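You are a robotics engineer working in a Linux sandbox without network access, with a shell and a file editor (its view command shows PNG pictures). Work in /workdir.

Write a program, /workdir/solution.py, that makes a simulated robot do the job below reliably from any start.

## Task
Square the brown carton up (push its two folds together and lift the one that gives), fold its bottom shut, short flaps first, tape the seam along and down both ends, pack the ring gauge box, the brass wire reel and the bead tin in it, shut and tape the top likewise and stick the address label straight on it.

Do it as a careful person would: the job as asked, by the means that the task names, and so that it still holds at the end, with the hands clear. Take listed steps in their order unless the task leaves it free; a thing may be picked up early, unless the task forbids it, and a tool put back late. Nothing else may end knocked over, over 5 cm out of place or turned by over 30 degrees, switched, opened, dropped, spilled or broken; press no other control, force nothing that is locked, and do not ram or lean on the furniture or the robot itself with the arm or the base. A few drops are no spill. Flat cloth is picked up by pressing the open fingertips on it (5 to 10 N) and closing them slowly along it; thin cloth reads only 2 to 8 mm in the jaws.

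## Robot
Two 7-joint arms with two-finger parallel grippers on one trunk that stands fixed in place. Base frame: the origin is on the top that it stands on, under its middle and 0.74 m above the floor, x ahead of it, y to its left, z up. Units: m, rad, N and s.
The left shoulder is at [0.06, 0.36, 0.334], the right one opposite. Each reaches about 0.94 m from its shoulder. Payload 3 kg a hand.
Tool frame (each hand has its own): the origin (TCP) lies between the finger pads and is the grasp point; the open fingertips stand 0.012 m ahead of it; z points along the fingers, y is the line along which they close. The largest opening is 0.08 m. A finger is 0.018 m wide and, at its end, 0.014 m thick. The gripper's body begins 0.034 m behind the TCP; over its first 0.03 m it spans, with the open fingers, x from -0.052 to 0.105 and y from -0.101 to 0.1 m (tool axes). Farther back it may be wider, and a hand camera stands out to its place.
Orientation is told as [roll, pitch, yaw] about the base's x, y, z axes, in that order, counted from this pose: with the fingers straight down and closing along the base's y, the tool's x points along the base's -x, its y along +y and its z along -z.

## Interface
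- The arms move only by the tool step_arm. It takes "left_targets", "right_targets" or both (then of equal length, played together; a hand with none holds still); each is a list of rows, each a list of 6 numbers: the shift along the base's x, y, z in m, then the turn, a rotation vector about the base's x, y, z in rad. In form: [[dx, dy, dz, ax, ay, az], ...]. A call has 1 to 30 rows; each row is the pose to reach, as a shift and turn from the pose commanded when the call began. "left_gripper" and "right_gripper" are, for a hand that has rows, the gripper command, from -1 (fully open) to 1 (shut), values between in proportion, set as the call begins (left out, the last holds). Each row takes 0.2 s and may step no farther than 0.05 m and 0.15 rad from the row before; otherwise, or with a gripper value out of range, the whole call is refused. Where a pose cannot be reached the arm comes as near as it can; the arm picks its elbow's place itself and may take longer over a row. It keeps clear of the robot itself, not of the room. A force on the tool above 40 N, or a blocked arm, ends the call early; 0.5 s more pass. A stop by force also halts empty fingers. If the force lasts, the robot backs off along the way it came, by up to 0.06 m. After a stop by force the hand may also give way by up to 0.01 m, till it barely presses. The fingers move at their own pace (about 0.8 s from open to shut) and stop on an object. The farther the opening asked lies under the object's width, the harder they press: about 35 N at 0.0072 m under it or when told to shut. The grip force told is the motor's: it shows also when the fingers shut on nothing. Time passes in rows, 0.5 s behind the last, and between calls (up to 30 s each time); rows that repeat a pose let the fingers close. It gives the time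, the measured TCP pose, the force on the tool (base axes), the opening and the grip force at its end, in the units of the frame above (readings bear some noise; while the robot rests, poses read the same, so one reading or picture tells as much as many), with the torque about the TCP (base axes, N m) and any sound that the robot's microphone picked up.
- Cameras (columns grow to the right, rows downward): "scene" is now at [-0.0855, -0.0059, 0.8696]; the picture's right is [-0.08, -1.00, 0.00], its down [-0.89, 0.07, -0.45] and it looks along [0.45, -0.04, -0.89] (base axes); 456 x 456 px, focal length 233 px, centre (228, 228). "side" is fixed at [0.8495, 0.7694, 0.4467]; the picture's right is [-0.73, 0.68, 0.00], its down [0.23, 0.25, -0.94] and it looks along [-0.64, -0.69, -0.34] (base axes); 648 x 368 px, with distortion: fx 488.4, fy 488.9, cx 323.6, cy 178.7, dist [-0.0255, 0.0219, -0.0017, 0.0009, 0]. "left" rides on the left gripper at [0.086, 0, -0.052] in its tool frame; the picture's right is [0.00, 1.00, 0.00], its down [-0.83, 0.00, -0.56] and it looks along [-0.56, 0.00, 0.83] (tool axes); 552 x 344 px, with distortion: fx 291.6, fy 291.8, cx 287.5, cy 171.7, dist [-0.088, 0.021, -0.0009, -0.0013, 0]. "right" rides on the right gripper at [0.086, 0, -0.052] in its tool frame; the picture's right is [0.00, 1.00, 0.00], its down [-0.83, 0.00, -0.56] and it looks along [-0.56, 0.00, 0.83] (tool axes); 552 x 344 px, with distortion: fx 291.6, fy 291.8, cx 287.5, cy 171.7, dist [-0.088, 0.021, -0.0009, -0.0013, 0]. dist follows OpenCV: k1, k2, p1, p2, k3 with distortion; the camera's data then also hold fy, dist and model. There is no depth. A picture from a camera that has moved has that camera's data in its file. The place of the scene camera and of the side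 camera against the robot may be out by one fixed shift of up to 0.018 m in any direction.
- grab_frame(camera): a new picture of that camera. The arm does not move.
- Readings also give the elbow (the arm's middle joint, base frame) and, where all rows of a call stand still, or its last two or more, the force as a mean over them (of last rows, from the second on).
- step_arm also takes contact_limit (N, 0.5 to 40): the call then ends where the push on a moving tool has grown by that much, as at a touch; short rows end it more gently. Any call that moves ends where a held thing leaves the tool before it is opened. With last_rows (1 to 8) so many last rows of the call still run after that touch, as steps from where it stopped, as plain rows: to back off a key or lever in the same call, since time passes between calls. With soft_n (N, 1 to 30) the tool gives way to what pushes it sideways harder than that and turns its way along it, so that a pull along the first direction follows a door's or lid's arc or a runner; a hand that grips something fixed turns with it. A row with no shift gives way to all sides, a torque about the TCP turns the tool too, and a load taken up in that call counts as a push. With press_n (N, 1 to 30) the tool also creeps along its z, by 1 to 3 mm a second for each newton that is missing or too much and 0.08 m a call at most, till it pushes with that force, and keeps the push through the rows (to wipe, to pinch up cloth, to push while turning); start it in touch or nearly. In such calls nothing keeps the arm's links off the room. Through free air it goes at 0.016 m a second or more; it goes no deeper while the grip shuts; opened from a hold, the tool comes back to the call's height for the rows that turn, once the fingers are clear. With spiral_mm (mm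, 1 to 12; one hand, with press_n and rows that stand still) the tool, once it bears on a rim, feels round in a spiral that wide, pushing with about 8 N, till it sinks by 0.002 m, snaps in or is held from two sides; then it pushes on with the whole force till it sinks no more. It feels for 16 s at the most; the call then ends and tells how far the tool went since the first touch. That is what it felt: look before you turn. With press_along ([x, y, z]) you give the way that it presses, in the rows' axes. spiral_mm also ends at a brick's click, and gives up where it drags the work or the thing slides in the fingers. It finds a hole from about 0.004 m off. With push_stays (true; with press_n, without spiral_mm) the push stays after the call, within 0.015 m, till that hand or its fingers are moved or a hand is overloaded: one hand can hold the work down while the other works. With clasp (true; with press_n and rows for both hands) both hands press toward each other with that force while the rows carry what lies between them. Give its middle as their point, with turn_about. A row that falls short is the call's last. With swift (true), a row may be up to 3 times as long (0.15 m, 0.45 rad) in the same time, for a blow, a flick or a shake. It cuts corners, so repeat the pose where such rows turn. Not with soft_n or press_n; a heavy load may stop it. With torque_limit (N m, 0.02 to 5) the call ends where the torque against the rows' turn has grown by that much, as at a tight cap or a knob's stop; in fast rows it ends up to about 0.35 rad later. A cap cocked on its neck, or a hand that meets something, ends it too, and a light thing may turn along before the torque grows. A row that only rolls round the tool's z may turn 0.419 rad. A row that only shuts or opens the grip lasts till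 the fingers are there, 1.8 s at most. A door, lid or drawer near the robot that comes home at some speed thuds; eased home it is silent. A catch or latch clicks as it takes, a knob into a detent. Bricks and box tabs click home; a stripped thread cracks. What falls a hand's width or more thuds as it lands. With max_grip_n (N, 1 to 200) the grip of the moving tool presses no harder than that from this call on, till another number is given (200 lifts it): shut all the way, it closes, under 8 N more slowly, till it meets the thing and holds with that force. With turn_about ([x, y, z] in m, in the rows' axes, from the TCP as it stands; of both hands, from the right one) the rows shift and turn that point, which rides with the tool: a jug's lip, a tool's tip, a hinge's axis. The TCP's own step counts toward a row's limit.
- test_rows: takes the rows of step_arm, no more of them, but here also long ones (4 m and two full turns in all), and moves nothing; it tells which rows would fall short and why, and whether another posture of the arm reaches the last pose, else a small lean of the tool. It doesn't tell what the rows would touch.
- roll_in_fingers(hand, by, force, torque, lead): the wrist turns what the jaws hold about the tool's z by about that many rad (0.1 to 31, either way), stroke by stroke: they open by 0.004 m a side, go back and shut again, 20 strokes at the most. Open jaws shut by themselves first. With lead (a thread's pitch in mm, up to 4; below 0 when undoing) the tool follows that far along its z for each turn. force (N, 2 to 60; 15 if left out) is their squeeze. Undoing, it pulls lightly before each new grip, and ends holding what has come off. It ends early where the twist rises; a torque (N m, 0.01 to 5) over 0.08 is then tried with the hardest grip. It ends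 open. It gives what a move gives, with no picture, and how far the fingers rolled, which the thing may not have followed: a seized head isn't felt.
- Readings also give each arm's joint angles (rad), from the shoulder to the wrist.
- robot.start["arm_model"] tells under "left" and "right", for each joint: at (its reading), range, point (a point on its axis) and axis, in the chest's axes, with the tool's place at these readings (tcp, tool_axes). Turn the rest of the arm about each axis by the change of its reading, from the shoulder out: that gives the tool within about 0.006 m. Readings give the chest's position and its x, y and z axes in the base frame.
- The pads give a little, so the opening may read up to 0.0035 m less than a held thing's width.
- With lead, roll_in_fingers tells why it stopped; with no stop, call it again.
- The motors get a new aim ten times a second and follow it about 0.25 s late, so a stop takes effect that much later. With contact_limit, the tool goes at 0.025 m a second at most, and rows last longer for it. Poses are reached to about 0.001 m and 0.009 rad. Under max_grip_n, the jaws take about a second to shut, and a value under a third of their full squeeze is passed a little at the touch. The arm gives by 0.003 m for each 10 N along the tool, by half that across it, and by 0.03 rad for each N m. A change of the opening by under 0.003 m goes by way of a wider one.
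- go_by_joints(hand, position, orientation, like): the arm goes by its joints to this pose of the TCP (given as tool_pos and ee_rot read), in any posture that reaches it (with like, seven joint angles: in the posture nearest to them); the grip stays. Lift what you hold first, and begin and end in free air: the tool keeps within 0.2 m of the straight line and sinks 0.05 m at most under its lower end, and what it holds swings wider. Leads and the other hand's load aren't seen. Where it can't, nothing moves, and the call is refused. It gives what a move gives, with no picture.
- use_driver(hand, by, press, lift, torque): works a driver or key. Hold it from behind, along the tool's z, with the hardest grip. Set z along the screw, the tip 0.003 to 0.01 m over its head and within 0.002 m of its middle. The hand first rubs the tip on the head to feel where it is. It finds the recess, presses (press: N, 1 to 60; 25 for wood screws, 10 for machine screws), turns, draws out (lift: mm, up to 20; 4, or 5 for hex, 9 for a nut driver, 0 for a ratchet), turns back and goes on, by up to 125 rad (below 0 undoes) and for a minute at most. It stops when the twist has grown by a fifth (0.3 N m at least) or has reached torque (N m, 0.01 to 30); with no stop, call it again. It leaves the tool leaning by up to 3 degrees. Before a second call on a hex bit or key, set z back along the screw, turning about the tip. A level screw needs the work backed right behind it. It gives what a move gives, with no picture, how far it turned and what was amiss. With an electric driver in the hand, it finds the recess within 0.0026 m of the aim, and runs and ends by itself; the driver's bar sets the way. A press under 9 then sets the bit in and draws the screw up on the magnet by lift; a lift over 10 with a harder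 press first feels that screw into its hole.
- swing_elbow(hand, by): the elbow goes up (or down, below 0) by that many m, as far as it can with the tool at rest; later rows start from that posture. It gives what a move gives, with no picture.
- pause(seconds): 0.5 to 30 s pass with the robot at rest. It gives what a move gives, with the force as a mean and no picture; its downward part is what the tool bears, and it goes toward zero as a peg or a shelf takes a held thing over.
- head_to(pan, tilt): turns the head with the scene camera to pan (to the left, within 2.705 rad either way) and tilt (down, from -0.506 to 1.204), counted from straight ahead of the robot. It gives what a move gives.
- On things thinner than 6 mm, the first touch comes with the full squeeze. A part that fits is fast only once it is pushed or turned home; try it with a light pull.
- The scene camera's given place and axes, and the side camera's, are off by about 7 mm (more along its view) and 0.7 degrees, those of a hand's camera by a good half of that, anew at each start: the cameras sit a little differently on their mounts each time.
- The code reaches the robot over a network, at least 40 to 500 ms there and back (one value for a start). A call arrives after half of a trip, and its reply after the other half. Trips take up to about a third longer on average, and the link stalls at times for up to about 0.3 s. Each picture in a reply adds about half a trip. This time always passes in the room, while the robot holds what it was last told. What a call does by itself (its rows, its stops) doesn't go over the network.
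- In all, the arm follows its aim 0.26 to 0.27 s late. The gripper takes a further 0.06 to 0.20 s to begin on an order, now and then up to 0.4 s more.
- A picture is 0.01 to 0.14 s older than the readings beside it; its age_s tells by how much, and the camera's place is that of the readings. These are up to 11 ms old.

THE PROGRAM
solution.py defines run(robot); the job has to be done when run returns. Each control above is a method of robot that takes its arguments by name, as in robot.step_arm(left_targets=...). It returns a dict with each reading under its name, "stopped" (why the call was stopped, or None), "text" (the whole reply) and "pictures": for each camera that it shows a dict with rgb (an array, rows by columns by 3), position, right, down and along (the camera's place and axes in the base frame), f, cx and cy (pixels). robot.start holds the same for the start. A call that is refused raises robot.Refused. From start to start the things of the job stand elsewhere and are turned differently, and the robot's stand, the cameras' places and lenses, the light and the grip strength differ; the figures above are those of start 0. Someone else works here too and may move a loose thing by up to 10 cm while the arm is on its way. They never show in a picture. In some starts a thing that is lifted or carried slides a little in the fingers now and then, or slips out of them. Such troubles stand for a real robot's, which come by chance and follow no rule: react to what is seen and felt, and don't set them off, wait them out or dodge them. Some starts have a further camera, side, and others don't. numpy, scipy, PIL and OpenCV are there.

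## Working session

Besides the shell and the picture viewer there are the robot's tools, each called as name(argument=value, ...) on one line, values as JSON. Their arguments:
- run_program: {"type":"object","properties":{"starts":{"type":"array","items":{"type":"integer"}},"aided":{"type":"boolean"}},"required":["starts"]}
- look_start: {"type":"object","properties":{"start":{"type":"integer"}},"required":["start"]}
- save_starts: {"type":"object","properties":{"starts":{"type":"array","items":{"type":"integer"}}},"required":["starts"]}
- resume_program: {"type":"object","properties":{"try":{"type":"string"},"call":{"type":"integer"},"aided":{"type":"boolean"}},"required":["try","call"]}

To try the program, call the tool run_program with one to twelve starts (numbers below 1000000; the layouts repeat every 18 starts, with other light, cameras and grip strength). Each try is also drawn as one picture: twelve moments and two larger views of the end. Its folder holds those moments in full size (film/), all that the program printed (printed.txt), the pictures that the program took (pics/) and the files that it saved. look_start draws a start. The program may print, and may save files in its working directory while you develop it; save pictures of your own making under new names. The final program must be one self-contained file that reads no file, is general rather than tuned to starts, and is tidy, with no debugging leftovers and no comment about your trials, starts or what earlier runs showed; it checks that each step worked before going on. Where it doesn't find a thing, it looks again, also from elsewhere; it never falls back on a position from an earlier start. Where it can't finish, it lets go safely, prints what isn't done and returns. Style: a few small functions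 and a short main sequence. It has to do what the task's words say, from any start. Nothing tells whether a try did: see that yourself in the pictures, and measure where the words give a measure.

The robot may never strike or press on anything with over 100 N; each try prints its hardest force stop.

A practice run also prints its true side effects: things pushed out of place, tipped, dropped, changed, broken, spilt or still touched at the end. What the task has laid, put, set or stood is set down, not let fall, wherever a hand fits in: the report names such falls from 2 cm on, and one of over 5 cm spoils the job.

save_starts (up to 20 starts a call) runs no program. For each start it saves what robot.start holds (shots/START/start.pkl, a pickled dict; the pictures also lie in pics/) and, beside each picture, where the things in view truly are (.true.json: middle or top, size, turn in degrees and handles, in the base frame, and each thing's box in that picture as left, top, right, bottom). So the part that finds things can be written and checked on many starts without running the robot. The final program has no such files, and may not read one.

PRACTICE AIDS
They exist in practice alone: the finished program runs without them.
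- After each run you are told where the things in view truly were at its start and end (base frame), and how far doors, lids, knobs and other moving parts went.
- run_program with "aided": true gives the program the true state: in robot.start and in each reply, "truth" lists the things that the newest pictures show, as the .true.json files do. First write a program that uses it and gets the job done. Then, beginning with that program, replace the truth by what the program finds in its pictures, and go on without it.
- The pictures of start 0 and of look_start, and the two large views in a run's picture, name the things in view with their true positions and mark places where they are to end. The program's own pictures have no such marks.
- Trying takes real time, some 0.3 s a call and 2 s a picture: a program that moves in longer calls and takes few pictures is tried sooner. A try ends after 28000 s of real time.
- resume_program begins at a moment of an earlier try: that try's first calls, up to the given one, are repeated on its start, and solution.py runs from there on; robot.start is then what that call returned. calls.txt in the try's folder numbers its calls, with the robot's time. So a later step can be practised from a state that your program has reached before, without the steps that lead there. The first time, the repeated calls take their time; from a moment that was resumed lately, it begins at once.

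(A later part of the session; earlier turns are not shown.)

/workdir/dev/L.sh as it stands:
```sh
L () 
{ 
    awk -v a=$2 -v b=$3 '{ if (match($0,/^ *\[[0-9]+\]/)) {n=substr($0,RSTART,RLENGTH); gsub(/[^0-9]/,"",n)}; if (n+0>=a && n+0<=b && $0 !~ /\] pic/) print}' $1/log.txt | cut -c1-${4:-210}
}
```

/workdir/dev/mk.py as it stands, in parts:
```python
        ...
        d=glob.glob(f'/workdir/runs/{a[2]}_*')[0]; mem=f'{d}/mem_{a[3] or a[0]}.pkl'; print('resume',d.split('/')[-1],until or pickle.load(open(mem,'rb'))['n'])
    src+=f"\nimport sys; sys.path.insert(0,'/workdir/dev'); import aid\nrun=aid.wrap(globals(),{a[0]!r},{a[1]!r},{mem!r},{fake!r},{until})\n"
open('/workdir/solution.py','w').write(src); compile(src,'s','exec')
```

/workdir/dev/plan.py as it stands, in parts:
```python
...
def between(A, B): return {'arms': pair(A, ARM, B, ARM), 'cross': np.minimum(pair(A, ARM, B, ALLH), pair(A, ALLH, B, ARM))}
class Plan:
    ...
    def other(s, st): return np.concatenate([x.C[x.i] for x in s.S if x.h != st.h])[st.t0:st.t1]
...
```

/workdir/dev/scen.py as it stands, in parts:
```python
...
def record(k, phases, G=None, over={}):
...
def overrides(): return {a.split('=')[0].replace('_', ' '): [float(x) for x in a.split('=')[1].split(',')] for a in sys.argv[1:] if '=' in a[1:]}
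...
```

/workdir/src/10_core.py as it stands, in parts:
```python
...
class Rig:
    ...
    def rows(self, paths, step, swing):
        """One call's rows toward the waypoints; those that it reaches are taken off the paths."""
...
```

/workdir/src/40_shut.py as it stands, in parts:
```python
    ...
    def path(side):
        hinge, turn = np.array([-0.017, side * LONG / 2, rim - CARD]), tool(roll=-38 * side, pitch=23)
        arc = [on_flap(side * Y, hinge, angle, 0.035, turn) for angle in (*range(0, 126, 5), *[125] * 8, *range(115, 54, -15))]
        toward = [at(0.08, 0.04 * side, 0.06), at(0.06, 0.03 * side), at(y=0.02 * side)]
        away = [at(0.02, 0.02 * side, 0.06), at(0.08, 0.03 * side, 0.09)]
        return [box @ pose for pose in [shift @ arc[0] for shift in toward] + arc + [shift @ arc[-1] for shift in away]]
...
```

```bash
cd /workdir; sed -i "s/    'right fold': (.*/    'right fold': ([0.7, -0.3, 0.3, 2.6, 0.1, 0.9, -0.5], [0, 0, 0, 2, 0, 1, 0]),/; s/    'upper flap': (.*/    'upper flap': ([0.5, 1.0, 0.1, 1.2, 0.9, 2.1, -0.85], [0, 0, 0, 2, 0, 1, 0]),/" src/10_core.py; cd dev; python scen.py 0,11,13 square,stand -a
```

```text
0 park L [-0.1 -0.4 0.1 2.5 0.0 1.0 -0.0]
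0 park R [-0.1 -0.4 0.1 2.5 0.0 1.0 -0.0]
0 park L [-0.0 -0.4 0.0 2.5 0.0 1.0 -0.0]
0 park R [-0.0 -0.4 0.0 2.5 0.0 1.0 -0.0]
0 left fold L [-0.1 -0.2 -0.0 2.8 0.1 1.0 -0.4]
0 right fold R [0.7 -0.1 0.4 2.7 0.1 0.6 -0.3] lim6=-0.203@push_open:673 sv=0.012@push_open:674 err=-0.115@push_open:674
0 park L [-0.0 -0.4 0.0 2.5 0.0 1.0 -0.0]
0 park R [-0.0 -0.4 0.0 2.5 0.0 1.0 -0.0]
0 park L [-0.0 -0.4 0.0 2.5 0.0 1.0 -0.0]
0 park R [-0.0 -0.4 0.0 2.5 0.0 1.0 -0.0]
0 upper flap R [0.4 0.8 0.1 1.6 1.0 2.0 -0.9]
0 park L [-0.0 -0.4 0.0 2.5 0.0 1.0 -0.0]
0 park R [-0.0 -0.4 0.0 2.5 0.0 1.0 -0.0]
0 total 808.5
11 park L [-0.1 -0.4 0.1 2.5 0.0 1.0 -0.0]
11 park R [-0.1 -0.4 0.1 2.5 0.0 1.0 -0.0]
11 park L [-0.0 -0.4 0.0 2.5 0.0 1.0 -0.0]
11 park R [-0.0 -0.4 0.0 2.5 0.0 1.0 -0.0]
11 left fold L [-0.1 -0.2 -0.0 2.8 0.1 1.0 -0.4]
11 right fold R [0.7 -0.1 0.4 2.7 0.1 0.6 -0.3] lim6=-0.203@push_open:673 sv=0.012@push_open:674 err=-0.115@push_open:674
11 park L [-0.0 -0.4 0.0 2.5 0.0 1.0 -0.0]
11 park R [-0.0 -0.4 0.0 2.5 0.0 1.0 -0.0]
11 park L [-0.0 -0.4 0.0 2.5 0.0 1.0 -0.0]
11 park R [-0.0 -0.4 0.0 2.5 0.0 1.0 -0.0]
11 upper flap R [0.4 0.8 0.1 1.6 1.0 2.0 -0.9]
11 park L [-0.0 -0.4 0.0 2.5 0.0 1.0 -0.0]
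11 park R [-0.0 -0.4 0.0 2.5 0.0 1.0 -0.0]
11 total 810.3
13 park L [-0.1 -0.4 0.1 2.5 0.0 1.0 -0.0]
13 park R [-0.1 -0.4 0.1 2.5 0.0 1.0 -0.0] arms=0.044@slide:620
13 park L [-0.0 -0.4 0.0 2.5 0.0 1.0 -0.0] arms=0.044@slide:620
13 park R [-0.0 -0.4 0.0 2.5 0.0 1.0 -0.0]
13 left fold L [-0.1 -0.2 -0.0 2.8 0.1 1.0 -0.4]
13 right fold R [0.7 -0.1 0.4 2.7 0.1 0.5 -0.3] lim6=-0.230@push_open:673 sv=0.006@push_open:674 err=-0.128@push_open:674
13 park L [-0.0 -0.4 0.0 2.5 0.0 1.0 -0.0]
13 park R [-0.0 -0.4 0.0 2.5 0.0 1.0 -0.0]
13 park L [-0.0 -0.4 0.0 2.5 0.0 1.0 -0.0]
13 park R [-0.0 -0.4 0.0 2.5 0.0 1.0 -0.0]
13 upper flap R [0.4 0.8 0.1 1.6 1.0 2.0 -0.9]
13 park L [-0.0 -0.4 0.0 2.5 0.0 1.0 -0.0]
13 park R [-0.0 -0.4 0.0 2.5 0.0 1.0 -0.0]
13 total 1001.5
```

```bash
cd /workdir/dev; cat > /tmp/t1.py <<'E'
import sys; sys.path.insert(0,'/workdir/dev')
from scen import *
k=int(sys.argv[1]); f, env = record(k, sys.argv[2].split(','), over=overrides()); p=Plan(f.rows,f.posts,env,True)
for st in p.S:
    if st.name==sys.argv[3].replace('_',' ') and (len(sys.argv)<5 or '=' in sys.argv[4] or st.h[0]==sys.argv[4]):
        m={**{k:v[st.i] for k,v in st.m.items()}, **between(st.C[st.i], p.other(st))}
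        n=max(1,len(st.w)//30)
        for t in range(0,len(st.w),n): print(st.w[t], f.rows[st.t0+t]['P'][st.h][:3,3].round(3), st.Q[st.i,t].round(1), ' '.join(f'{k}={v[t]:.2f}' for k,v in m.items()))
E
cp /tmp/t1.py rows.py; python rows.py 0 square right_fold; cat ../src/*.py | sed -n 672,675p
```

```text
push_open:665 [0.25 0.01 0.16] [ 0.7 -0.1  0.4  2.7  0.1  0.6 -0.3] lim=0.37 sv=0.10 err=-0.00 own=0.20 fore=0.09 pole=0.12 env=0.16 arms=0.23 cross=0.22
push_open:666 [0.25 0.01 0.13] [ 0.7  0.   0.4  2.7 -0.   0.4 -0.3] lim=0.37 sv=0.08 err=-0.00 own=0.19 fore=0.09 pole=0.10 env=0.14 arms=0.23 cross=0.23
push_open:666 [0.25 0.01 0.1 ] [ 0.7  0.1  0.3  2.7 -0.1  0.4 -0.2] lim=0.37 sv=0.07 err=-0.00 own=0.20 fore=0.10 pole=0.08 env=0.11 arms=0.23 cross=0.23
push_open:666 [0.25 0.01 0.06] [ 0.8  0.3  0.3  2.6 -0.3  0.3 -0.1] lim=0.39 sv=0.07 err=-0.00 own=0.21 fore=0.10 pole=0.06 env=0.10 arms=0.23 cross=0.23
push_open:666 [0.25 0.01 0.03] [ 0.8  0.4  0.2  2.6 -0.4  0.2  0. ] lim=0.42 sv=0.07 err=-0.00 own=0.21 fore=0.10 pole=0.05 env=0.09 arms=0.24 cross=0.23
push_open:667 [0.25 0.01 0.02] [ 0.9  0.4  0.2  2.6 -0.4  0.2  0. ] lim=0.43 sv=0.07 err=-0.00 own=0.20 fore=0.09 pole=0.05 env=0.09 arms=0.24 cross=0.23
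push_open:668 [0.25 0.01 0.01] [ 0.9  0.4  0.1  2.6 -0.4  0.1  0. ] lim=0.44 sv=0.07 err=-0.00 own=0.20 fore=0.09 pole=0.05 env=0.08 arms=0.24 cross=0.23
give_way:651 [0.25 0.01 0.01] [ 0.9  0.4  0.1  2.6 -0.4  0.1  0. ] lim=0.44 sv=0.07 err=-0.00 own=0.20 fore=0.09 pole=0.05 env=0.08 arms=0.24 cross=0.23
give_way:656 [0.25 0.01 0.01] [ 0.9  0.4  0.1  2.6 -0.4  0.1  0. ] lim=0.44 sv=0.07 err=-0.00 own=0.20 fore=0.09 pole=0.05 env=0.08 arms=0.24 cross=0.23
give_way:656 [0.25 0.01 0.01] [ 0.9  0.4  0.1  2.6 -0.4  0.1  0. ] lim=0.44 sv=0.07 err=-0.00 own=0.20 fore=0.09 pole=0.05 env=0.08 arms=0.24 cross=0.23
give_way:656 [0.25 0.01 0.01] [ 0.9  0.4  0.1  2.6 -0.4  0.1  0. ] lim=0.44 sv=0.07 err=-0.00 own=0.20 fore=0.09 pole=0.05 env=0.08 arms=0.24 cross=0.22
give_way:656 [0.25 0.01 0.01] [ 0.9  0.4  0.1  2.6 -0.4  0.1  0. ] lim=0.44 sv=0.07 err=-0.00 own=0.20 fore=0.09 pole=0.05 env=0.08 arms=0.24 cross=0.22
push_open:673 [0.25 0.02 0.01] [ 0.9  0.4  0.1  2.6 -0.4  0.2  0. ] lim=0.47 sv=0.07 err=-0.00 own=0.21 fore=0.09 pole=0.06 env=0.08 arms=0.23 cross=0.19
push_open:673 [0.25 0.02 0.01] [ 0.9  0.4  0.1  2.6 -0.4  0.2  0. ] lim=0.47 sv=0.07 err=-0.00 own=0.21 fore=0.09 pole=0.06 env=0.08 arms=0.24 cross=0.18
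push_open:673 [0.25 0.02 0.01] [ 0.9  0.4  0.1  2.6 -0.4  0.   0. ] lim=0.42 sv=0.06 err=-0.00 own=0.19 fore=0.09 pole=0.06 env=0.08 arms=0.25 cross=0.18
push_open:673 [0.25 0.02 0.02] [ 1.   0.4  0.   2.7 -0.4 -0.2  0.1] lim=0.38 sv=0.06 err=-0.00 own=0.17 fore=0.09 pole=0.05 env=0.07 arms=0.27 cross=0.19
push_open:673 [0.25 0.02 0.02] [ 1.   0.5 -0.1  2.7 -0.4 -0.3  0. ] lim=0.23 sv=0.06 err=-0.00 own=0.15 fore=0.09 pole=0.05 env=0.05 arms=0.28 cross=0.20
push_open:673 [0.25 0.02 0.02] [ 1.1  0.5 -0.1  2.7 -0.4 -0.5  0. ] lim=0.05 sv=0.08 err=-0.00 own=0.13 fore=0.09 pole=0.05 env=0.04 arms=0.28 cross=0.20
push_open:673 [0.25 0.01 0.02] [ 1.1  0.6 -0.1  2.7 -0.4 -0.7 -0. ] lim=-0.10 sv=0.09 err=-0.00 own=0.11 fore=0.10 pole=0.05 env=0.03 arms=0.27 cross=0.19
push_open:673 [0.25 0.01 0.02] [ 1.1  0.6 -0.1  2.8 -0.4 -0.7 -0. ] lim=-0.13 sv=0.09 err=-0.00 own=0.10 fore=0.10 pole=0.04 env=0.03 arms=0.26 cross=0.18
push_open:673 [ 0.25 -0.01  0.02] [ 1.1  0.6 -0.1  2.8 -0.4 -0.7 -0. ] lim=-0.16 sv=0.09 err=-0.00 own=0.09 fore=0.10 pole=0.04 env=0.03 arms=0.24 cross=0.17
push_open:673 [ 0.24 -0.02  0.02] [ 1.   0.6 -0.1  2.8 -0.4 -0.8 -0.1] lim=-0.19 sv=0.09 err=-0.00 own=0.08 fore=0.10 pole=0.04 env=0.03 arms=0.22 cross=0.15
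push_open:673 [ 0.24 -0.03  0.02] [ 1.   0.6 -0.1  2.8 -0.4 -0.8 -0.1] lim=-0.20 sv=0.09 err=-0.00 own=0.07 fore=0.10 pole=0.04 env=0.03 arms=0.21 cross=0.15
push_open:674 [ 0.25 -0.04  0.05] [ 1.   0.4 -0.2  2.9 -0.5 -0.6 -0. ] lim=-0.02 sv=0.07 err=-0.00 own=0.09 fore=0.10 pole=0.06 env=0.04 arms=0.22 cross=0.14
push_open:674 [ 0.26 -0.07  0.08] [ 0.9  0.2 -0.2  3.  -0.7 -0.4  0.1] lim=0.08 sv=0.04 err=-0.00 own=0.10 fore=0.09 pole=0.08 env=0.06 arms=0.22 cross=0.14
push_open:674 [ 0.27 -0.09  0.11] [ 0.1  0.   0.5  3.  -1.1 -0.2  0.5] lim=0.05 sv=0.01 err=-0.06 own=0.08 fore=0.08 pole=0.10 env=0.07 arms=0.25 cross=0.17
push_open:674 [ 0.29 -0.1   0.13] [-0.3 -0.   0.8  2.9 -1.1 -0.1  0.5] lim=0.10 sv=0.05 err=-0.11 own=0.08 fore=0.08 pole=0.14 env=0.11 arms=0.24 cross=0.17
push_open:674 [ 0.31 -0.12  0.16] [ 1.3 -0.4 -0.6  3.  -0.3  0.4 -0.1] lim=0.06 sv=0.06 err=-0.11 own=0.09 fore=0.10 pole=0.17 env=0.16 arms=0.23 cross=0.17
push_open:674 [ 0.33 -0.14  0.19] [ 1.1 -0.4 -0.5  2.9 -0.3  0.6  0.2] lim=0.15 sv=0.12 err=-0.00 own=0.12 fore=0.09 pole=0.23 env=0.20 arms=0.24 cross=0.19
push_open:674 [ 0.34 -0.15  0.2 ] [ 1.1 -0.4 -0.5  2.9 -0.3  0.7  0.3] lim=0.18 sv=0.13 err=-0.00 own=0.13 fore=0.09 pole=0.25 env=0.22 arms=0.25 cross=0.20
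push_open:675 [ 0.34 -0.15  0.2 ] [ 1.1 -0.4 -0.5  2.9 -0.3  0.7  0.3] lim=0.18 sv=0.13 err=-0.00 own=0.13 fore=0.09 pole=0.25 env=0.22 arms=0.22 cross=0.17
push_open:675 [ 0.34 -0.15  0.2 ] [ 1.1 -0.4 -0.5  2.9 -0.3  0.7  0.3] lim=0.18 sv=0.13 err=-0.00 own=0.13 fore=0.09 pole=0.25 env=0.22 arms=0.19 cross=0.14
push_open:675 [ 0.34 -0.15  0.2 ] [ 1.1 -0.4 -0.5  2.9 -0.3  0.7  0.3] lim=0.18 sv=0.13 err=-0.00 own=0.13 fore=0.09 pole=0.25 env=0.22 arms=0.16 cross=0.12
push_open:675 [ 0.34 -0.15  0.2 ] [ 1.1 -0.4 -0.5  2.9 -0.3  0.7  0.3] lim=0.18 sv=0.13 err=-0.00 own=0.13 fore=0.09 pole=0.25 env=0.22 arms=0.16 cross=0.12
push_open:677 [ 0.34 -0.15  0.2 ] [ 1.1 -0.4 -0.5  2.9 -0.3  0.7  0.3] lim=0.18 sv=0.13 err=-0.00 own=0.13 fore=0.09 pole=0.25 env=0.22 arms=0.19 cross=0.14
push_open:677 [ 0.34 -0.15  0.2 ] [ 1.1 -0.4 -0.5  2.9 -0.3  0.7  0.3] lim=0.18 sv=0.13 err=-0.00 own=0.13 fore=0.09 pole=0.25 env=0.22 arms=0.22 cross=0.17
push_open:677 [ 0.34 -0.15  0.2 ] [ 1.1 -0.4 -0.5  2.9 -0.3  0.7  0.3] lim=0.18 sv=0.13 err=-0.00 own=0.13 fore=0.09 pole=0.25 env=0.22 arms=0.25 cross=0.20
push_open:677 [ 0.34 -0.15  0.2 ] [ 1.1 -0.4 -0.5  2.9 -0.3  0.7  0.3] lim=0.18 sv=0.13 err=-0.00 own=0.13 fore=0.09 pole=0.25 env=0.22 arms=0.27 cross=0.22
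push_open:677 [ 0.34 -0.15  0.2 ] [ 1.1 -0.4 -0.5  2.9 -0.3  0.7  0.3] lim=0.18 sv=0.13 err=-0.00 own=0.13 fore=0.09 pole=0.25 env=0.22 arms=0.30 cross=0.25
push_open:677 [ 0.34 -0.15  0.2 ] [ 1.1 -0.4 -0.5  2.9 -0.3  0.7  0.3] lim=0.18 sv=0.13 err=-0.00 own=0.13 fore=0.09 pole=0.25 env=0.22 arms=0.33 cross=0.27
push_open:678 [ 0.34 -0.15  0.2 ] [ 1.1 -0.4 -0.5  2.9 -0.3  0.7  0.3] lim=0.18 sv=0.13 err=-0.00 own=0.13 fore=0.09 pole=0.25 env=0.22 arms=0.33 cross=0.27
push_open:678 [ 0.34 -0.15  0.2 ] [ 1.1 -0.4 -0.5  2.9 -0.3  0.7  0.3] lim=0.18 sv=0.13 err=-0.00 own=0.13 fore=0.09 pole=0.25 env=0.22 arms=0.33 cross=0.26
park:267 [ 0.36 -0.18  0.22] [ 1.  -0.5 -0.5  2.8 -0.3  0.8  0.3] lim=0.20 sv=0.14 err=-0.00 own=0.14 fore=0.08 pole=0.28 env=0.24 arms=0.37 cross=0.30
park:267 [ 0.37 -0.21  0.23] [ 1.  -0.5 -0.5  2.8 -0.4  0.8  0.3] lim=0.23 sv=0.14 err=-0.00 own=0.14 fore=0.08 pole=0.31 env=0.27 arms=0.40 cross=0.34
park:267 [ 0.39 -0.23  0.25] [ 0.9 -0.6 -0.6  2.8 -0.4  0.9  0.3] lim=0.27 sv=0.14 err=-0.00 own=0.15 fore=0.08 pole=0.31 env=0.29 arms=0.43 cross=0.38
park:267 [ 0.41 -0.26  0.27] [ 0.9 -0.6 -0.6  2.7 -0.4  0.9  0.3] lim=0.31 sv=0.15 err=-0.00 own=0.17 fore=0.09 pole=0.31 env=0.31 arms=0.47 cross=0.41
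park:267 [ 0.43 -0.28  0.28] [ 0.8 -0.6 -0.6  2.7 -0.4  1.   0.3] lim=0.37 sv=0.15 err=-0.00 own=0.17 fore=0.09 pole=0.31 env=0.31 arms=0.50 cross=0.45
park:267 [ 0.45 -0.31  0.3 ] [ 0.8 -0.6 -0.6  2.6 -0.4  1.   0.3] lim=0.43 sv=0.14 err=-0.00 own=0.18 fore=0.09 pole=0.31 env=0.31 arms=0.50 cross=0.49
park:267 [ 0.46 -0.33  0.31] [ 0.8 -0.5 -0.7  2.5 -0.4  1.1  0.3] lim=0.50 sv=0.14 err=-0.00 own=0.20 fore=0.09 pole=0.31 env=0.31 arms=0.50 cross=0.53
park:267 [ 0.48 -0.36  0.33] [ 0.8 -0.5 -0.7  2.5 -0.4  1.1  0.3] lim=0.57 sv=0.14 err=-0.00 own=0.22 fore=0.09 pole=0.30 env=0.31 arms=0.50 cross=0.56
park:270 [ 0.48 -0.36  0.33] [ 0.8 -0.5 -0.7  2.5 -0.4  1.1  0.3] lim=0.57 sv=0.14 err=-0.00 own=0.22 fore=0.09 pole=0.30 env=0.31 arms=0.49 cross=0.57
    shears = range(max(first, 29), 111, 3)
    rig.move([at_left_fold(rig, shear) for shear in shears], [at_right_fold(rig, shear) for shear in shears])
    rig.go(rig.right, rig.box @ tool(0.02, -0.2, 0.08, roll=20, yaw=90), rig.box @ tool(0.12, -0.27, 0.2, yaw=45))
    rig.go(rig.left, *[at_left_fold(rig, shear) for shear in range(113, 138, 3)], None)
```

```bash
cd /workdir; sed -i "s/    'right fold': (.*/    'right fold': ([-0.6, 1.1, 1.6, 2.6, -1.3, 1.2, 0.6], [0, 0, 0, 2, 0, 1, 0]),/" src/10_core.py; python dev/mk.py survey stand see_give_way see_push_open; ls runs | tail -3
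```

```text
049_start102
049_start103
049_start96
```

run_program(starts=[7,13], aided=true)

```text
start 7: the program ran to its end; ended at 314 s after 167 calls; force stops 4, the hardest at 46 N; side effects: none; picture: runs/050_start7/film.png
truly, at the start (base frame, m): brown carton middle [0.254, 0.135, 0.002], turned 90.0 degrees; ring gauge box middle [0.279, -0.278, 0.019], turned -148.0 degrees; brown carton inside top [0.299, 0.135, 0.079], turned 90.0 degrees; brass wire reel middle [0.27, -0.184, 0.017], turned -148.0 degrees; bead tin middle [0.197, -0.229, 0.018], turned -148.0 degrees; address label middle [0.08, -0.13, 0.075], turned 90.0 degrees; brown carton front bottom flap middle [0.343, 0.135, 0.002], turned to 0.0 degrees (shut 90.0, open 0.0); brown carton left bottom flap middle [0.339, 0.105, 0.008], turned to 0.0 degrees (shut 90.0, open 0.0); brown carton back bottom flap middle [0.343, 0.285, 0.011], turned to 0.0 degrees (shut 90.0, open 0.0); brown carton left wall middle [0.254, 0.105, 0.008], turned to 2.0 degrees (shut 90.0, open 0.0)
truly, at the end (base frame, m): brown carton middle [0.278, 0.13, 0.002], turned 78.0 degrees; ring gauge box middle [0.279, -0.278, 0.019], turned -148.0 degrees; brown carton inside top [0.321, 0.121, 0.079], turned 78.0 degrees; brass wire reel middle [0.27, -0.184, 0.017], turned -148.0 degrees; bead tin middle [0.197, -0.229, 0.018], turned -148.0 degrees; address label middle [0.08, -0.13, 0.075], turned 90.0 degrees; brown carton right bottom flap middle [0.398, 0.289, 0.004], turned to -0.0 degrees (shut 90.0, open 0.0); brown carton back bottom flap middle [0.396, 0.258, 0.011], turned to 0.4 degrees (shut 90.0, open 0.0); brown carton back wall middle [0.309, 0.277, 0.011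], turned to 178.0 degrees (shut 90.0, open 0.0); picking tray middle [0.255, -0.24, 0.006], turned -148.0 degrees; brown carton back top flap middle [0.222, 0.295, 0.011], turned to 0.6 degrees (shut 90.0, open 0.0); brown carton front bottom flap middle [0.364, 0.112, 0.002], turned to 0.0 degrees (shut 90.0, open 0.0); brown carton left bottom flap middle [0.354, 0.083, 0.008], turned to 0.3 degrees (shut 90.0, open 0.0)
truly, parts that move: brown carton front bottom flap turns from 90 (shut) to 0 (open) degrees: 0 at the start, 0 to 0.1 on the way, 0 at the end; brown carton left bottom flap turns from 90 (shut) to 0 (open) degrees: 0 at the start, 0 to 0.3 on the way, 0.3 at the end; brown carton back bottom flap turns from 90 (shut) to 0 (open) degrees: 0 at the start, 0 to 0.6 on the way, 0.4 at the end; brown carton left wall turns from 90 (shut) to 0 (open) degrees: 2 at the start, 2 to 2 on the way, 2 at the end; brown carton back wall turns from 90 (shut) to 0 (open) degrees: 178 at the start, 178 to 178 on the way, 178 at the end; brown carton back top flap turns from 90 (shut) to 0 (open) degrees: 0 at the start, 0 to 0.7 on the way, 0.6 at the end; brown carton left top flap turns from 90 (shut) to 0 (open) degrees: 0 at the start, 0 to 0.3 on the way, 0.3 at the end; brown carton front top flap turns from 90 (shut) to 0 (open) degrees: 0 at the start, -0.1 to 0.1 on the way, -0.1 at the end
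survey@0 square@5 !! [37] square_up: a move was stopped in row 6 (left hand): the force on the tool passed its limit at 43 N (the readings are from after the stop); the commanded pose is now the m
!! [72] square_up: a move was stopped in row 6 (left hand): the force on the tool passed its limit at 44 N (the readings are from after the stop); the commanded pose is now the m
!! [115] square_up: a move was stopped in row 6 (left hand): the force on the tool passed its limit at 44 N (the readings are from after the stop); the commanded pose is now the m
!! [158] square_up: a move was stopped in row 6 (left hand): the force on the tool passed its limit at 46 N (the readings are from after the stop); the commanded pose is now the m
FAILED at call 165: Trouble('gave up') require:35 <- run:86
   [167] final backb=0 backt=1 backW=178 frontb=0 leftb=0 rightb=-0 tin/-148 ([0.278, 0.13, 0.002], 78.0, 0) ([0.321, 0.121, 0.079], 78.0)

start 13: the program ran to its end; ended at 279 s after 175 calls; force stops 4, the hardest at 46 N; side effects: none; picture: runs/050_start13/film.png
truly, at the start (base frame, m): brown carton middle [0.153, 0.143, 0.002], turned 96.0 degrees; ring gauge box middle [0.213, -0.097, 0.019], turned -18.0 degrees; brown carton inside top [0.197, 0.148, 0.079], turned 96.0 degrees; brass wire reel middle [0.147, -0.165, 0.017], turned -18.0 degrees; bead tin middle [0.228, -0.192, 0.018], turned -18.0 degrees; address label middle [0.008, -0.171, 0.075], turned 67.0 degrees; brown carton front bottom flap middle [0.241, 0.153, 0.002], turned to 0.0 degrees (shut 90.0, open 0.0); brown carton left bottom flap middle [0.241, 0.122, 0.008], turned to 0.0 degrees (shut 90.0, open 0.0); brown carton back bottom flap middle [0.225, 0.302, 0.011],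 turned to 0.0 degrees (shut 90.0, open 0.0); brown carton left wall middle [0.156, 0.113, 0.008], turned to 2.0 degrees (shut 90.0, open 0.0); brown carton back wall middle [0.136, 0.292, 0.011], turned to 178.0 degrees (shut 90.0, open 0.0)
truly, at the end (base frame, m): brown carton middle [0.269, 0.125, 0.002], turned 77.0 degrees; ring gauge box middle [0.212, -0.098, 0.019], turned -18.0 degrees; brown carton inside top [0.312, 0.115, 0.079], turned 77.0 degrees; brass wire reel middle [0.147, -0.165, 0.017], turned -18.0 degrees; bead tin middle [0.228, -0.192, 0.018], turned -18.0 degrees; address label middle [0.008, -0.171, 0.075], turned 67.0 degrees; brown carton right bottom flap middle [0.392, 0.282, 0.004], turned to -1.1 degrees (shut 90.0, open 0.0); brown carton back bottom flap middle [0.389, 0.252, 0.01], turned to 1.0 degrees (shut 90.0, open 0.0); brown carton back wall middle [0.302, 0.271, 0.011], turned to 178.0 degrees (shut 90.0, open 0.0); brown carton back top flap middle [0.215, 0.291, 0.011], turned to 0.4 degrees (shut 90.0, open 0.0); brown carton front bottom flap middle [0.356, 0.105, 0.002], turned to -0.0 degrees (shut 90.0, open 0.0); brown carton left bottom flap middle [0.345, 0.077, 0.008], turned to 0.2 degrees (shut 90.0, open 0.0)
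truly, parts that move: brown carton front bottom flap turns from 90 (shut) to 0 (open) degrees: 0 at the start, -0.1 to 0.1 on the way, -0 at the end; brown carton left bottom flap turns from 90 (shut) to 0 (open) degrees: 0 at the start, 0 to 0.4 on the way, 0.2 at the end; brown carton back bottom flap turns from 90 (shut) to 0 (open) degrees: 0 at the start, 0 to 1 on the way, 1 at the end; brown carton left wall turns from 90 (shut) to 0 (open) degrees: 2 at the start, 2 to 2.1 on the way, 2 at the end; brown carton back wall turns from 90 (shut) to 0 (open) degrees: 178 at the start, 177.9 to 178 on the way, 178 at the end; brown carton left top flap turns from 90 (shut) to 0 (open) degrees: 0 at the start, 0 to 0.3 on the way, 0.2 at the end; brown carton front top flap turns from 90 (shut) to 0 (open) degrees: 0 at the start, 0 to 0.1 on the way, -0 at the end; brown carton back top flap turns from 90 (shut) to 0 (open) degrees: 0 at the start, 0 to 0.5 on the way, 0.4 at the end
survey@0 square@5 !! [45] square_up: a move was stopped in row 6 (left hand): the force on the tool passed its limit at 45 N (the readings are from after the stop); the commanded pose is now the m
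!! [80] square_up: a move was stopped in row 6 (left hand): the force on the tool passed its limit at 45 N (the readings are from after the stop); the commanded pose is now the m
!! [123] square_up: a move was stopped in row 14 (left hand): the force on the tool passed its limit at 46 N (the readings are from after the stop); the commanded pose is now the 
!! [166] square_up: a move was stopped in row 6 (left hand): the force on the tool passed its limit at 45 N (the readings are from after the stop); the commanded pose is now the m
FAILED at call 173: Trouble('gave up') require:35 <- run:86
   [175] final backb=1 backt=0 backW=178 frontb=-0 leftb=0 rightb=-1 tin/-18 ([0.269, 0.125, 0.002], 77.0, 0) ([0.312, 0.115, 0.079], 77.0)
```

```bash
cd /workdir/runs; . ../dev/L.sh; L 050_start7 5 40 230
```

```text
   fit best_place flat carton [0.2531, 0.1367, 0.0] yaw -0.3 shear -0.0 score 0.61
   fit best_place flat carton [0.2559, 0.0716, 0.0] yaw -182.2 shear 0.0 score 0.34
   fit best_place tape gun [0.0663, 0.5579, 0.029] yaw 9.6 shear -0.0 score 0.90
   fit best_place tape gun [-0.0413, -0.0973, 0.029] yaw -264.6 shear -0.0 score 0.12
   fit best_place address label [0.0596, -0.1279, 0.075] yaw -82.5 shear -0.0 score 0.42
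   fit best_place address label [0.0824, -0.1314, 0.075] yaw -0.1 shear 0.0 score 0.92
   fit best_place tray [0.0041, 0.3678, 0.012] yaw -11.8 shear 0.0 score 0.31
   fit best_place tray [0.2561, -0.2415, 0.012] yaw -238.2 shear -0.0 score 0.84
   fit survey tray [0.4237, -0.0, 0.0] yaw 0.2 shear -0.0 score 0.48
== square
-- slide
[6] st3 L p=[0.3479 0.2044 0.2968] F=[0.0 -0.8 -0.2] T=[-0.0 -0.0 0.0] o=0.0802 q=[0.2 -0.1 0.1 2.3 0.2 1.7 0.3]  
   fit glance flat carton [0.2531, 0.1366, 0.0] yaw 0.1 shear -0.0 score 0.61
[8] st6 L p=[0.4799 0.3607 0.3291] F=[0.1 1.5 -0.3] T=[-0.0 0.0 0.0] o=0.0802 q=[0.1 -0.4 -0.1 2.5 -0.0 1.0 0.0]  
[9] st23 R p=[0.2524 0.1675 0.0429] F=[0.0 0.3 0.5] T=[-0.0 0.0 0.0] o=0.0799 q=[0.8 0.6 0.4 2.1 -0.4 0.5 -0.1]  
[10] st4 R p=[0.2531 0.1663 0.0246] F=[-0.6 -2.3 5.4] T=[0.0 0.1 0.0] o=0.0799 q=[0.8 0.6 0.3 2.1 -0.5 0.5 -0.0]  
[11] st12 R p=[0.2827 0.1653 0.0242] F=[-4.5 -2.7 16.1] T=[0.1 0.0 0.2] o=0.0798 q=[0.8 0.6 0.3 2.1 -0.4 0.4 0.1]  
[12] st4 R p=[0.2855 0.1613 0.17] F=[-0.1 0.0 0.1] T=[0.0 0.0 -0.0] o=0.0799 q=[0.7 0.3 0.5 2.1 -0.2 0.7 -0.1]  
[13] st15 R p=[0.4798 -0.3586 0.33] F=[0.3 0.4 0.8] T=[0.0 0.0 -0.0] o=0.0799 q=[0.1 -0.4 -0.1 2.5 -0.0 1.1 0.0]  
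[14] st6 L p=[0.3867 0.2012 0.2967] F=[-0.1 -0.6 0.7] T=[0.0 -0.0 -0.0] o=0.0802 q=[0.2 -0.0 0.1 2.2 0.2 1.7 0.3]  
   fit glance flat carton [0.279, 0.1388, 0.0] yaw -8.3 shear -0.0 score 0.59
   [16] slide backb=0 backt=0 backW=178 frontb=0 frontt=0 leftb=0 leftt=0 leftW=2 tin/-148 ([0.279, 0.138, 0.002], 82.0, 0) ([0.323, 0.131, 0.079], 82.0)
-- push_open
[17] st12 L p=[0.3118 0.3796 0.1433] F=[-0.6 -0.3 0.1] T=[0.0 -0.0 0.0] o=0.0501 q=[0.0 -0.2 -0.1 2.9 0.1 1.0 -0.4]  
[17] st12 R p=[0.2618 0.0137 0.1652] F=[0.1 0.2 -0.9] T=[-0.0 0.0 -0.0] o=0.0 q=[0.7 -0.1 0.4 2.6 0.0 0.6 -0.4]  
      backb=0 backt=0 backW=178 frontb=0 frontt=0 leftb=0 leftt=0 leftW=2 tin/-148 ([0.279, 0.138, 0.002], 82.0, 0) ([0.323, 0.131, 0.079], 82.0)
[19] go0 L p=[0.311 0.3805 0.1443] F=[-0.2 -0.4 -0.2] T=[0.0 -0.0 0.0] o=0.0501 q=[-0.1 -0.2 0.0 2.9 0.1 1.0 -0.4]  
      backb=0 backt=0 backW=178 frontb=0 frontt=0 leftb=0 leftt=0 leftW=2 tin/-148 ([0.279, 0.138, 0.002], 82.0, 0) ([0.323, 0.131, 0.079], 82.0)
[21] go0 R p=[0.2605 0.0147 0.1644] F=[0.4 0.4 0.2] T=[0.0 0.0 0.0] o=0.0 q=[-0.6 1.1 1.6 2.5 -1.2 1.2 0.5]  
      backb=0 backt=0 backW=178 frontb=0 frontt=0 leftb=0 leftt=0 leftW=2 tin/-148 ([0.279, 0.138, 0.002], 82.0, 0) ([0.323, 0.131, 0.079], 82.0)
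[23] st4 L p=[0.3114 0.3796 0.0381] F=[-0.4 -0.6 0.1] T=[-0.0 0.0 0.0] o=0.0501 q=[-0.1 0.2 0.0 2.8 0.1 0.6 -0.4]  
[23] st4 R p=[0.2621 0.0145 0.0284] F=[0.1 -0.6 -0.4] T=[0.0 -0.0 -0.0] o=0.0 q=[-0.4 1.1 1.2 2.5 -1.6 1.0 0.6]  
      backb=0 backt=0 backW=178 frontb=0 frontt=0 leftb=0 leftt=0 leftW=2 tin/-148 ([0.279, 0.138, 0.002], 82.0, 0) ([0.323, 0.131, 0.079], 82.0)
[25] st3 L p=[0.3104 0.3797 0.0309] F=[-0.5 0.0 0.3] T=[0.0 0.0 0.0] o=0.0501 q=[-0.1 0.2 0.0 2.8 0.1 0.6 -0.4]  
[25] st3 R p=[0.2602 0.0135 0.0213] F=[0.0 0.2 0.2] T=[-0.0 -0.0 0.0] o=0.0 q=[-0.3 1.1 1.2 2.5 -1.6 1.0 0.6]  
      backb=0 backt=0 backW=178 frontb=0 frontt=0 leftb=0 leftt=0 leftW=2 tin/-148 ([0.279, 0.138, 0.002], 82.0, 0) ([0.323, 0.131, 0.079], 82.0)
[27] st7 L p=[0.3117 0.3808 0.0245] F=[0.0 -0.4 -0.6] T=[0.0 0.0 0.0] o=0.0501 q=[-0.1 0.2 0.0 2.8 0.1 0.6 -0.4]  
[27] st7 R p=[0.2611 0.0134 0.0143] F=[0.0 -0.1 -0.3] T=[0.0 0.0 -0.0] o=0.0 q=[-0.3 1.2 1.2 2.5 -1.6 1.0 0.6]  
      backb=0 backt=0 backW=178 frontb=0 frontt=0 leftb=0 leftt=0 leftW=2 tin/-148 ([0.279, 0.138, 0.002], 82.0, 0) ([0.323, 0.131, 0.079], 82.0)
-- give_way
[29] st12 L p=[0.311 0.3672 0.0249] F=[2.6 20.2 -0.4] T=[0.4 -0.0 0.0] o=0.0528 q=[-0.1 0.2 0.0 2.8 0.2 0.6 -0.4]  
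[29] st12 R p=[0.2624 0.0258 0.0141] F=[-4.6 -19.5 5.6] T=[-0.2 0.1 0.0] o=0.0 q=[-0.3 1.2 1.2 2.4 -1.6 1.0 0.6]  
      backb=0 backt=0 backW=178 frontb=0 frontt=0 leftb=0 leftt=0 leftW=2 tin/-148 ([0.279, 0.138, 0.002], 82.0, 0) ([0.324, 0.132, 0.079], 82.0)
[31] st7 L p=[0.3115 0.3651 0.0536] F=[3.3 22.3 2.1] T=[0.5 -0.1 0.0] o=0.0526 q=[-0.1 0.1 0.1 2.8 0.2 0.7 -0.4]  
[31] st7 R p=[0.2623 0.0249 0.0141] F=[-2.6 -19.1 6.1] T=[-0.1 0.0 0.0] o=0.0 q=[-0.3 1.2 1.2 2.4 -1.6 1.0 0.6]  
      backb=0 backt=0 backW=178 frontb=0 frontt=0 leftb=0 leftt=0 leftW=2 tin/-148 ([0.28, 0.137, 0.01], 82.0, 5) ([0.323, 0.124, 0.087], 82.0)
[33] st7 L p=[0.3095 0.36 0.0829] F=[3.3 16.2 3.1] T=[0.4 -0.1 0.0] o=0.0522 q=[-0.1 -0.0 0.1 2.9 0.2 0.8 -0.5]  
[33] st7 R p=[0.2614 0.0214 0.0141] F=[-3.7 -12.9 2.5] T=[-0.1 0.0 0.1] o=0.0 q=[-0.3 1.2 1.2 2.4 -1.6 1.0 0.6]  
      backb=0 backt=0 backW=178 frontb=0 frontt=0 leftb=0 leftt=0 leftW=2 tin/-148 ([0.278, 0.133, 0.018], 82.0, 9) ([0.321, 0.114, 0.094], 82.0)
   [35] give_way backb=0 backt=0 backW=178 frontb=0 frontt=0 leftb=0 leftt=0 leftW=2 tin/-148 ([0.278, 0.133, 0.018], 82.0, 9) ([0.321, 0.114, 0.094], 82.0)
[36] st28 L p=[0.3101 0.3451 0.1121] F=[-0.3 0.1 0.3] T=[0.0 -0.0 -0.0] o=0.0685 q=[-0.1 -0.1 0.1 2.9 0.2 0.9 -0.4] stopped in row 6 (left hand): passed its limit at 43 N 
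[36] st28 R p=[0.2606 0.0157 0.014] F=[0.7 -0.9 -0.4] T=[0.0 -0.0 -0.0] o=0.0 q=[-0.3 1.1 1.2 2.4 -1.6 1.0 0.6] stopped in row 6 (left hand): passed its limit at 43 N 
      backb=0 backt=0 backW=178 frontb=-0 frontt=-0 leftb=0 leftt=0 leftW=2 tin/-148 ([0.278, 0.128, 0.002], 81.0, 0) ([0.323, 0.122, 0.079], 81.0)
!! [37] square_up: a move was stopped in row 6 (left hand): the force on the tool passed its limit at 43 N (the readings are from after the stop); the commanded pose is now the m
-- let_go
[38] st5 R p=[0.2606 0.0153 0.0139] F=[-0.7 0.4 0.9] T=[0.0 -0.0 -0.0] o=0.0161 q=[-0.3 1.1 1.2 2.4 -1.6 1.0 0.6]  
[39] st20 R p=[0.2608 0.0166 0.3009] F=[0.1 -0.7 0.7] T=[-0.0 -0.0 0.0] o=0.0161 q=[-0.7 1.0 2.0 2.4 -0.9 1.4 0.4]  
[40] st5 L p=[0.3096 0.3453 0.1116] F=[-0.5 -0.2 0.4] T=[0.0 0.0 0.0] o=0.0704 q=[-0.1 -0.1 0.1 2.9 0.2 0.9 -0.4]  
```

```bash
cd /workdir; cat /tmp/src_049/30_square.py; cd runs; . ../dev/L.sh; L 049_start103 5 40 200 2>/dev/null | head -5; L 046_start71 12 30 220
```

```text
# ---------------------------------------------------------------- squaring up
# The frame of the flat carton lies on its right fold, with x toward the bottom flaps and y toward the left fold.

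def drag_to_edge(rig):
    """Slides the flat carton under two fingertips until its bottom flaps stand over the table's edge; it turns only while it slides."""
    goal = at(max(rig.edge - 0.113, 0.258), 0.035) @ rz(-8)
    press = tool(0, 0.14, 0.023, yaw=90)
    for _ in range(5):
        flat = look_at(rig, 'left', 'flat carton', 0.4)
        distance, angle = apart(flat, goal)
        if distance < 0.01 and angle < 4:
            return flat
        rig.move(left=[tool(0.48, 0.4, 0.33)], right=[raised(flat @ press, 0.12), raised(flat @ press, 0.02)], grip=OPEN)
        rig.go('right', flat @ press, step=0.005)
        detour = np.clip(0.0025 * angle - distance / 2, 0, 0.04)
        halfway = at(-detour) @ wound((unwound('right', flat @ press) + unwound('right', goal @ press)) / 2)
        rig.go('right', *[None] * 6, halfway, goal @ press, step=0.012, swing=3, press_n=16)
        rig.go('right', raised(goal @ press, 0.12), tool(0.45, -0.15, 0.3, yaw=45))
        rig.things['flat carton'] = goal
    raise Trouble('the flat carton does not slide to the edge')


def at_left_fold(flat, shear, above=0.002):
    """The left fingers against the left fold of a carton opened by that angle."""
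    lever = WIDE if shear < 90 else 0.127
    across = LONG + lever * cos(shear) + CARD * sin(shear) + 0.014
    return flat @ tool(0, across, max(0.018, WIDE * sin(shear) + above), pitch=27)


def squeeze(rig, flat):
    """Pushes the two folds together and lifts the left one; gives the carton's frame as the fingers felt it."""
    stop = tool(0, -0.009, 0.0143, yaw=90)
    left, right = flat @ at(y=0.012) @ at_left_fold(at(), 0), flat @ at(y=-0.012) @ stop
    rig.move([raised(left, 0.12), raised(left, 0.015)], [raised(right, 0.12), raised(right, 0.015)], grip=0)
    rig.move([raised(left, 0.006)], [raised(right, 0.006)], step=0.004, contact_limit=8)
    rig.move([left], [right], step=0.001, contact_limit=4)
    require(max(rig.pose(hand)[2, 3] for hand in SIDE) < 0.022, 'the fingers do not come down beside the folds')
    rig.move([None] * 12, [None], clasp=True, press_n=20)
    felt = place(inv(flat) @ (rig.pose('left') + rig.pose('right') - left - right))[1] / 2
    flat = flat @ at(y=felt)
    for shears, force in ((range(2, 15, 2), 20), (range(14, 27, 2), 10)):
        path = [at_left_fold(flat, shear, 0.011) for shear in shears]
        offset = at(*(place(rig.aim('left')) - place(path[0]))[:2])
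        rig.move([offset @ pose for pose in path], [None], clasp=True, press_n=force)
    rig.move([at_left_fold(flat, shear, 0.008) for shear in range(29, 51, 3)] + [None] * 15, [flat @ stop])
    rig.go('left', *[at_left_fold(flat, shear) for shear in range(46, 17, -4)], at(y=0.008) @ at_left_fold(flat, 18, -0.007))
    return flat


def flap_grip(flat):
    """The right hand, level, at the free edge of the lower long flap."""
    return flat @ at(FLAP_TIP - 0.005, 0.13, CARD / 2) @ rz(-23) @ tool(pitch=90, yaw=90)


def open_fully(rig, flat):
    """Holds the lower flap and pushes the left fold past square, so that the walls spring back to square."""
    grip = flap_grip(flat)
    rig.go('right', flat @ tool(0, -0.02, 0.08, yaw=90), flat @ tool(0.16, -0.02, 0.15, pitch=30, yaw=90),
           raised(backed(grip, 0.04), 0.12), grip=0.014)
    rig.posture('right', raised(backed(grip, 0.04), 0.08), [0.6, 1.3, -0.1, 1.0, 1.3, 1.9, -0.8])
    rig.go('right', backed(grip, 0.035), step=0.02)
    rig.go('right', grip, step=0.008)
    require(rig.grip('right', 0) > 0.0003, 'the lower flap is not in the fingers')
    rig.go('left', *[at_left_fold(flat, shear, min(0.002, shear / 4000 - 0.011)) for shear in range(18, 139, 4)], None)
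    rig.call('pause', seconds=15)
    require(np.linalg.norm(rig.force('left')) > 3, 'the left fold does not come along')
    rig.go('left', *[at_left_fold(flat, shear) for shear in range(128, 79, -6)])
    rig.go('left', raised(at(y=0.03) @ rig.pose('left'), 0.05), tool(0.48, 0.4, 0.33))


def stand_up(rig, lying, upright, lift):
    """Turns the carton that the right hand holds by a flap from one pose to the other and sets it down."""
    held = inv(lying) @ rig.pose('right')
    start, end = lying @ held, upright @ held
    path = []
    for part in (0, 0.1, 0.2, 0.35, 0.5, 0.75, 1):
        pose = wound(unwound('right', start) * (1 - part) + unwound('right', end) * part)
        pose[2, 3] = lift(90 * part)
        path.append(pose)
    rig.go('right', *path, raised(end, 0.008), step=0.025, swing=5)
    rig.go('right', raised(end, -0.004), step=0.002, contact_limit=3)


def square_up(rig):
    flat = squeeze(rig, drag_to_edge(rig))
    open_fully(rig, flat)
    upright = rig.spot @ at(WIDE / 2 + CARD, -LONG / 2, FLAP_TIP + 0.0015) @ ry(-90)
    stand_up(rig, flat, upright, lambda turned: 0.03 + 0.246 * sin(turned))
    rig.grip('right', 0.03)
    rig.go('right', backed(rig.pose('right'), 0.06))
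    rig.park('left', 'right')
    rig.box, rig.stages = rig.spot, [Carton(UPSIDE_DOWN, 0, 0, 0)]


[12] st6 L p=[0.4303 0.2099 0.2969] F=[0.4 0.5 0.2] T=[-0.0 -0.0 0.0] o=0.0801 q=[0.2 0.1 0.1 2.1 0.2 1.7 0.2]  
   fit glance flat carton [0.3103, 0.0356, 0.0] yaw -6.5 shear -0.0 score 0.57
   [14] drag_to_edge backb=0 backt=0 backW=178 frontb=0 leftb=0 leftW=2 rightb=0 rightt=-0 rightW=2 tin/85 ([0.324, 0.139, 0.002], 83.0, 0) ([0.369, 0.134, 0.079], 83.0)
-- squeeze
[15] st10 L p=[0.3496 0.4211 0.0325] F=[-0.3 0.4 -0.4] T=[0.0 0.0 -0.0] o=0.0002 q=[-0.1 0.3 -0.1 2.7 -0.1 0.6 -0.1]  
[15] st10 R p=[0.3096 0.0142 0.0259] F=[-0.1 -0.4 -0.7] T=[0.0 -0.0 0.0] o=0.0 q=[0.7 0.4 0.2 2.5 -0.4 0.2 -0.2]  
[16] st5 L p=[0.3547 0.4192 0.0165] F=[-0.3 0.2 -0.3] T=[0.0 0.0 0.0] o=0.0002 q=[-0.0 0.3 -0.1 2.7 -0.2 0.6 -0.1]  
[16] st5 R p=[0.3074 0.016 0.0165] F=[0.1 2.3 0.3] T=[-0.0 0.0 0.0] o=0.0 q=[0.7 0.5 0.2 2.5 -0.4 0.2 -0.1]  
[17] st12 L p=[0.3538 0.4053 0.0167] F=[1.8 20.6 0.8] T=[0.2 0.1 -0.1] o=0.0002 q=[-0.0 0.3 -0.1 2.7 -0.1 0.6 -0.1]  
[17] st12 R p=[0.3093 0.0273 0.0157] F=[-3.4 -18.7 4.5] T=[-0.2 0.0 -0.0] o=0.0 q=[0.7 0.5 0.2 2.5 -0.4 0.3 -0.1]  
[18] st7 L p=[0.3541 0.401 0.0486] F=[1.7 18.3 2.3] T=[0.1 0.1 -0.1] o=0.0002 q=[-0.0 0.2 -0.1 2.7 -0.1 0.7 -0.1]  
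[18] st7 R p=[0.3095 0.0273 0.0156] F=[-2.5 -21.0 5.0] T=[-0.2 -0.1 0.0] o=0.0 q=[0.7 0.5 0.2 2.5 -0.4 0.3 -0.1]  
[19] st7 L p=[0.3524 0.3927 0.0768] F=[0.7 7.0 1.3] T=[0.0 0.0 -0.1] o=0.0002 q=[-0.0 0.1 -0.1 2.7 -0.1 0.8 -0.1]  
[19] st7 R p=[0.3088 0.0281 0.0156] F=[0.2 -6.1 -0.2] T=[-0.1 0.0 -0.0] o=0.0 q=[0.7 0.5 0.2 2.5 -0.4 0.2 -0.1]  
[20] st23 L p=[0.3474 0.3575 0.1247] F=[0.4 6.7 4.1] T=[-0.0 -0.0 0.0] o=0.0002 q=[0.0 -0.1 -0.0 2.8 -0.1 0.9 -0.1]  
[20] st23 R p=[0.309 0.0261 0.0149] F=[-0.5 -5.7 0.1] T=[-0.1 0.0 -0.0] o=0.0 q=[0.7 0.5 0.2 2.5 -0.4 0.2 -0.1]  
[21] st9 L p=[0.3514 0.4074 0.0377] F=[-0.8 0.3 -0.8] T=[0.0 -0.0 0.0] o=0.0002 q=[-0.0 0.2 -0.1 2.7 -0.1 0.7 -0.1]  
   [22] squeeze backt=0 backW=169 frontb=0 frontt=0 leftb=0 leftt=0 leftW=11 rightb=0 rightt=-0 rightW=11 tin/85 ([0.324, 0.142, 0.002], 83.0, 0) ([0.369, 0.137, 0.079], 83.0)
-- open_fully
[23] st19 R p=[0.4793 0.129 0.1221] F=[0.3 0.7 0.2] T=[0.0 0.0 0.0] o=0.014 q=[0.1 1.3 0.7 1.2 0.7 1.7 -0.6]  
[24] go0 R p=[0.4795 0.1307 0.0821] F=[0.1 0.0 -0.7] T=[0.0 -0.0 0.0] o=0.014 q=[0.6 1.3 -0.0 1.1 1.2 2.0 -0.8]  
[25] st5 R p=[0.472 0.1327 0.0009] F=[0.0 -0.2 0.1] T=[0.0 -0.0 -0.0] o=0.014 q=[0.5 1.5 0.0 0.8 1.2 1.9 -0.8]  
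[26] st5 R p=[0.4472 0.1509 0.0028] F=[-0.2 0.0 0.1] T=[0.0 0.0 -0.0] o=0.014 q=[0.6 1.4 0.0 0.9 1.2 1.9 -0.9]  
[27] st5 R p=[0.4471 0.1509 0.0026] F=[0.6 -0.2 -0.3] T=[-0.1 -0.0 0.0] o=0.003 q=[0.6 1.4 0.0 0.9 1.2 1.9 -0.9]  
[28] st30 L p=[0.3253 0.1751 0.1106] F=[1.2 0.3 1.0] T=[-0.0 -0.0 -0.0] o=0.0002 q=[0.3 0.0 0.2 2.7 0.2 0.9 0.2]  
[29] st2 L p=[0.326 0.1673 0.1059] F=[-2.6 9.7 13.7] T=[-0.1 0.0 -0.0] o=0.0002 q=[0.3 0.1 0.2 2.7 0.2 0.9 0.2]  
[30] pa0 L p=[0.3262 0.1668 0.1058] F=[-1.5 7.5 13.5] T=[-0.1 0.0 -0.0] o=0.0002 q=[0.3 0.1 0.2 2.7 0.2 0.9 0.2]  
[30] pa0 R p=[0.4479 0.1485 0.0025] F=[1.7 -5.6 0.0] T=[-0.0 -0.1 0.3] o=0.003 q=[0.6 1.4 0.0 0.9 1.2 1.9 -0.9]  
```

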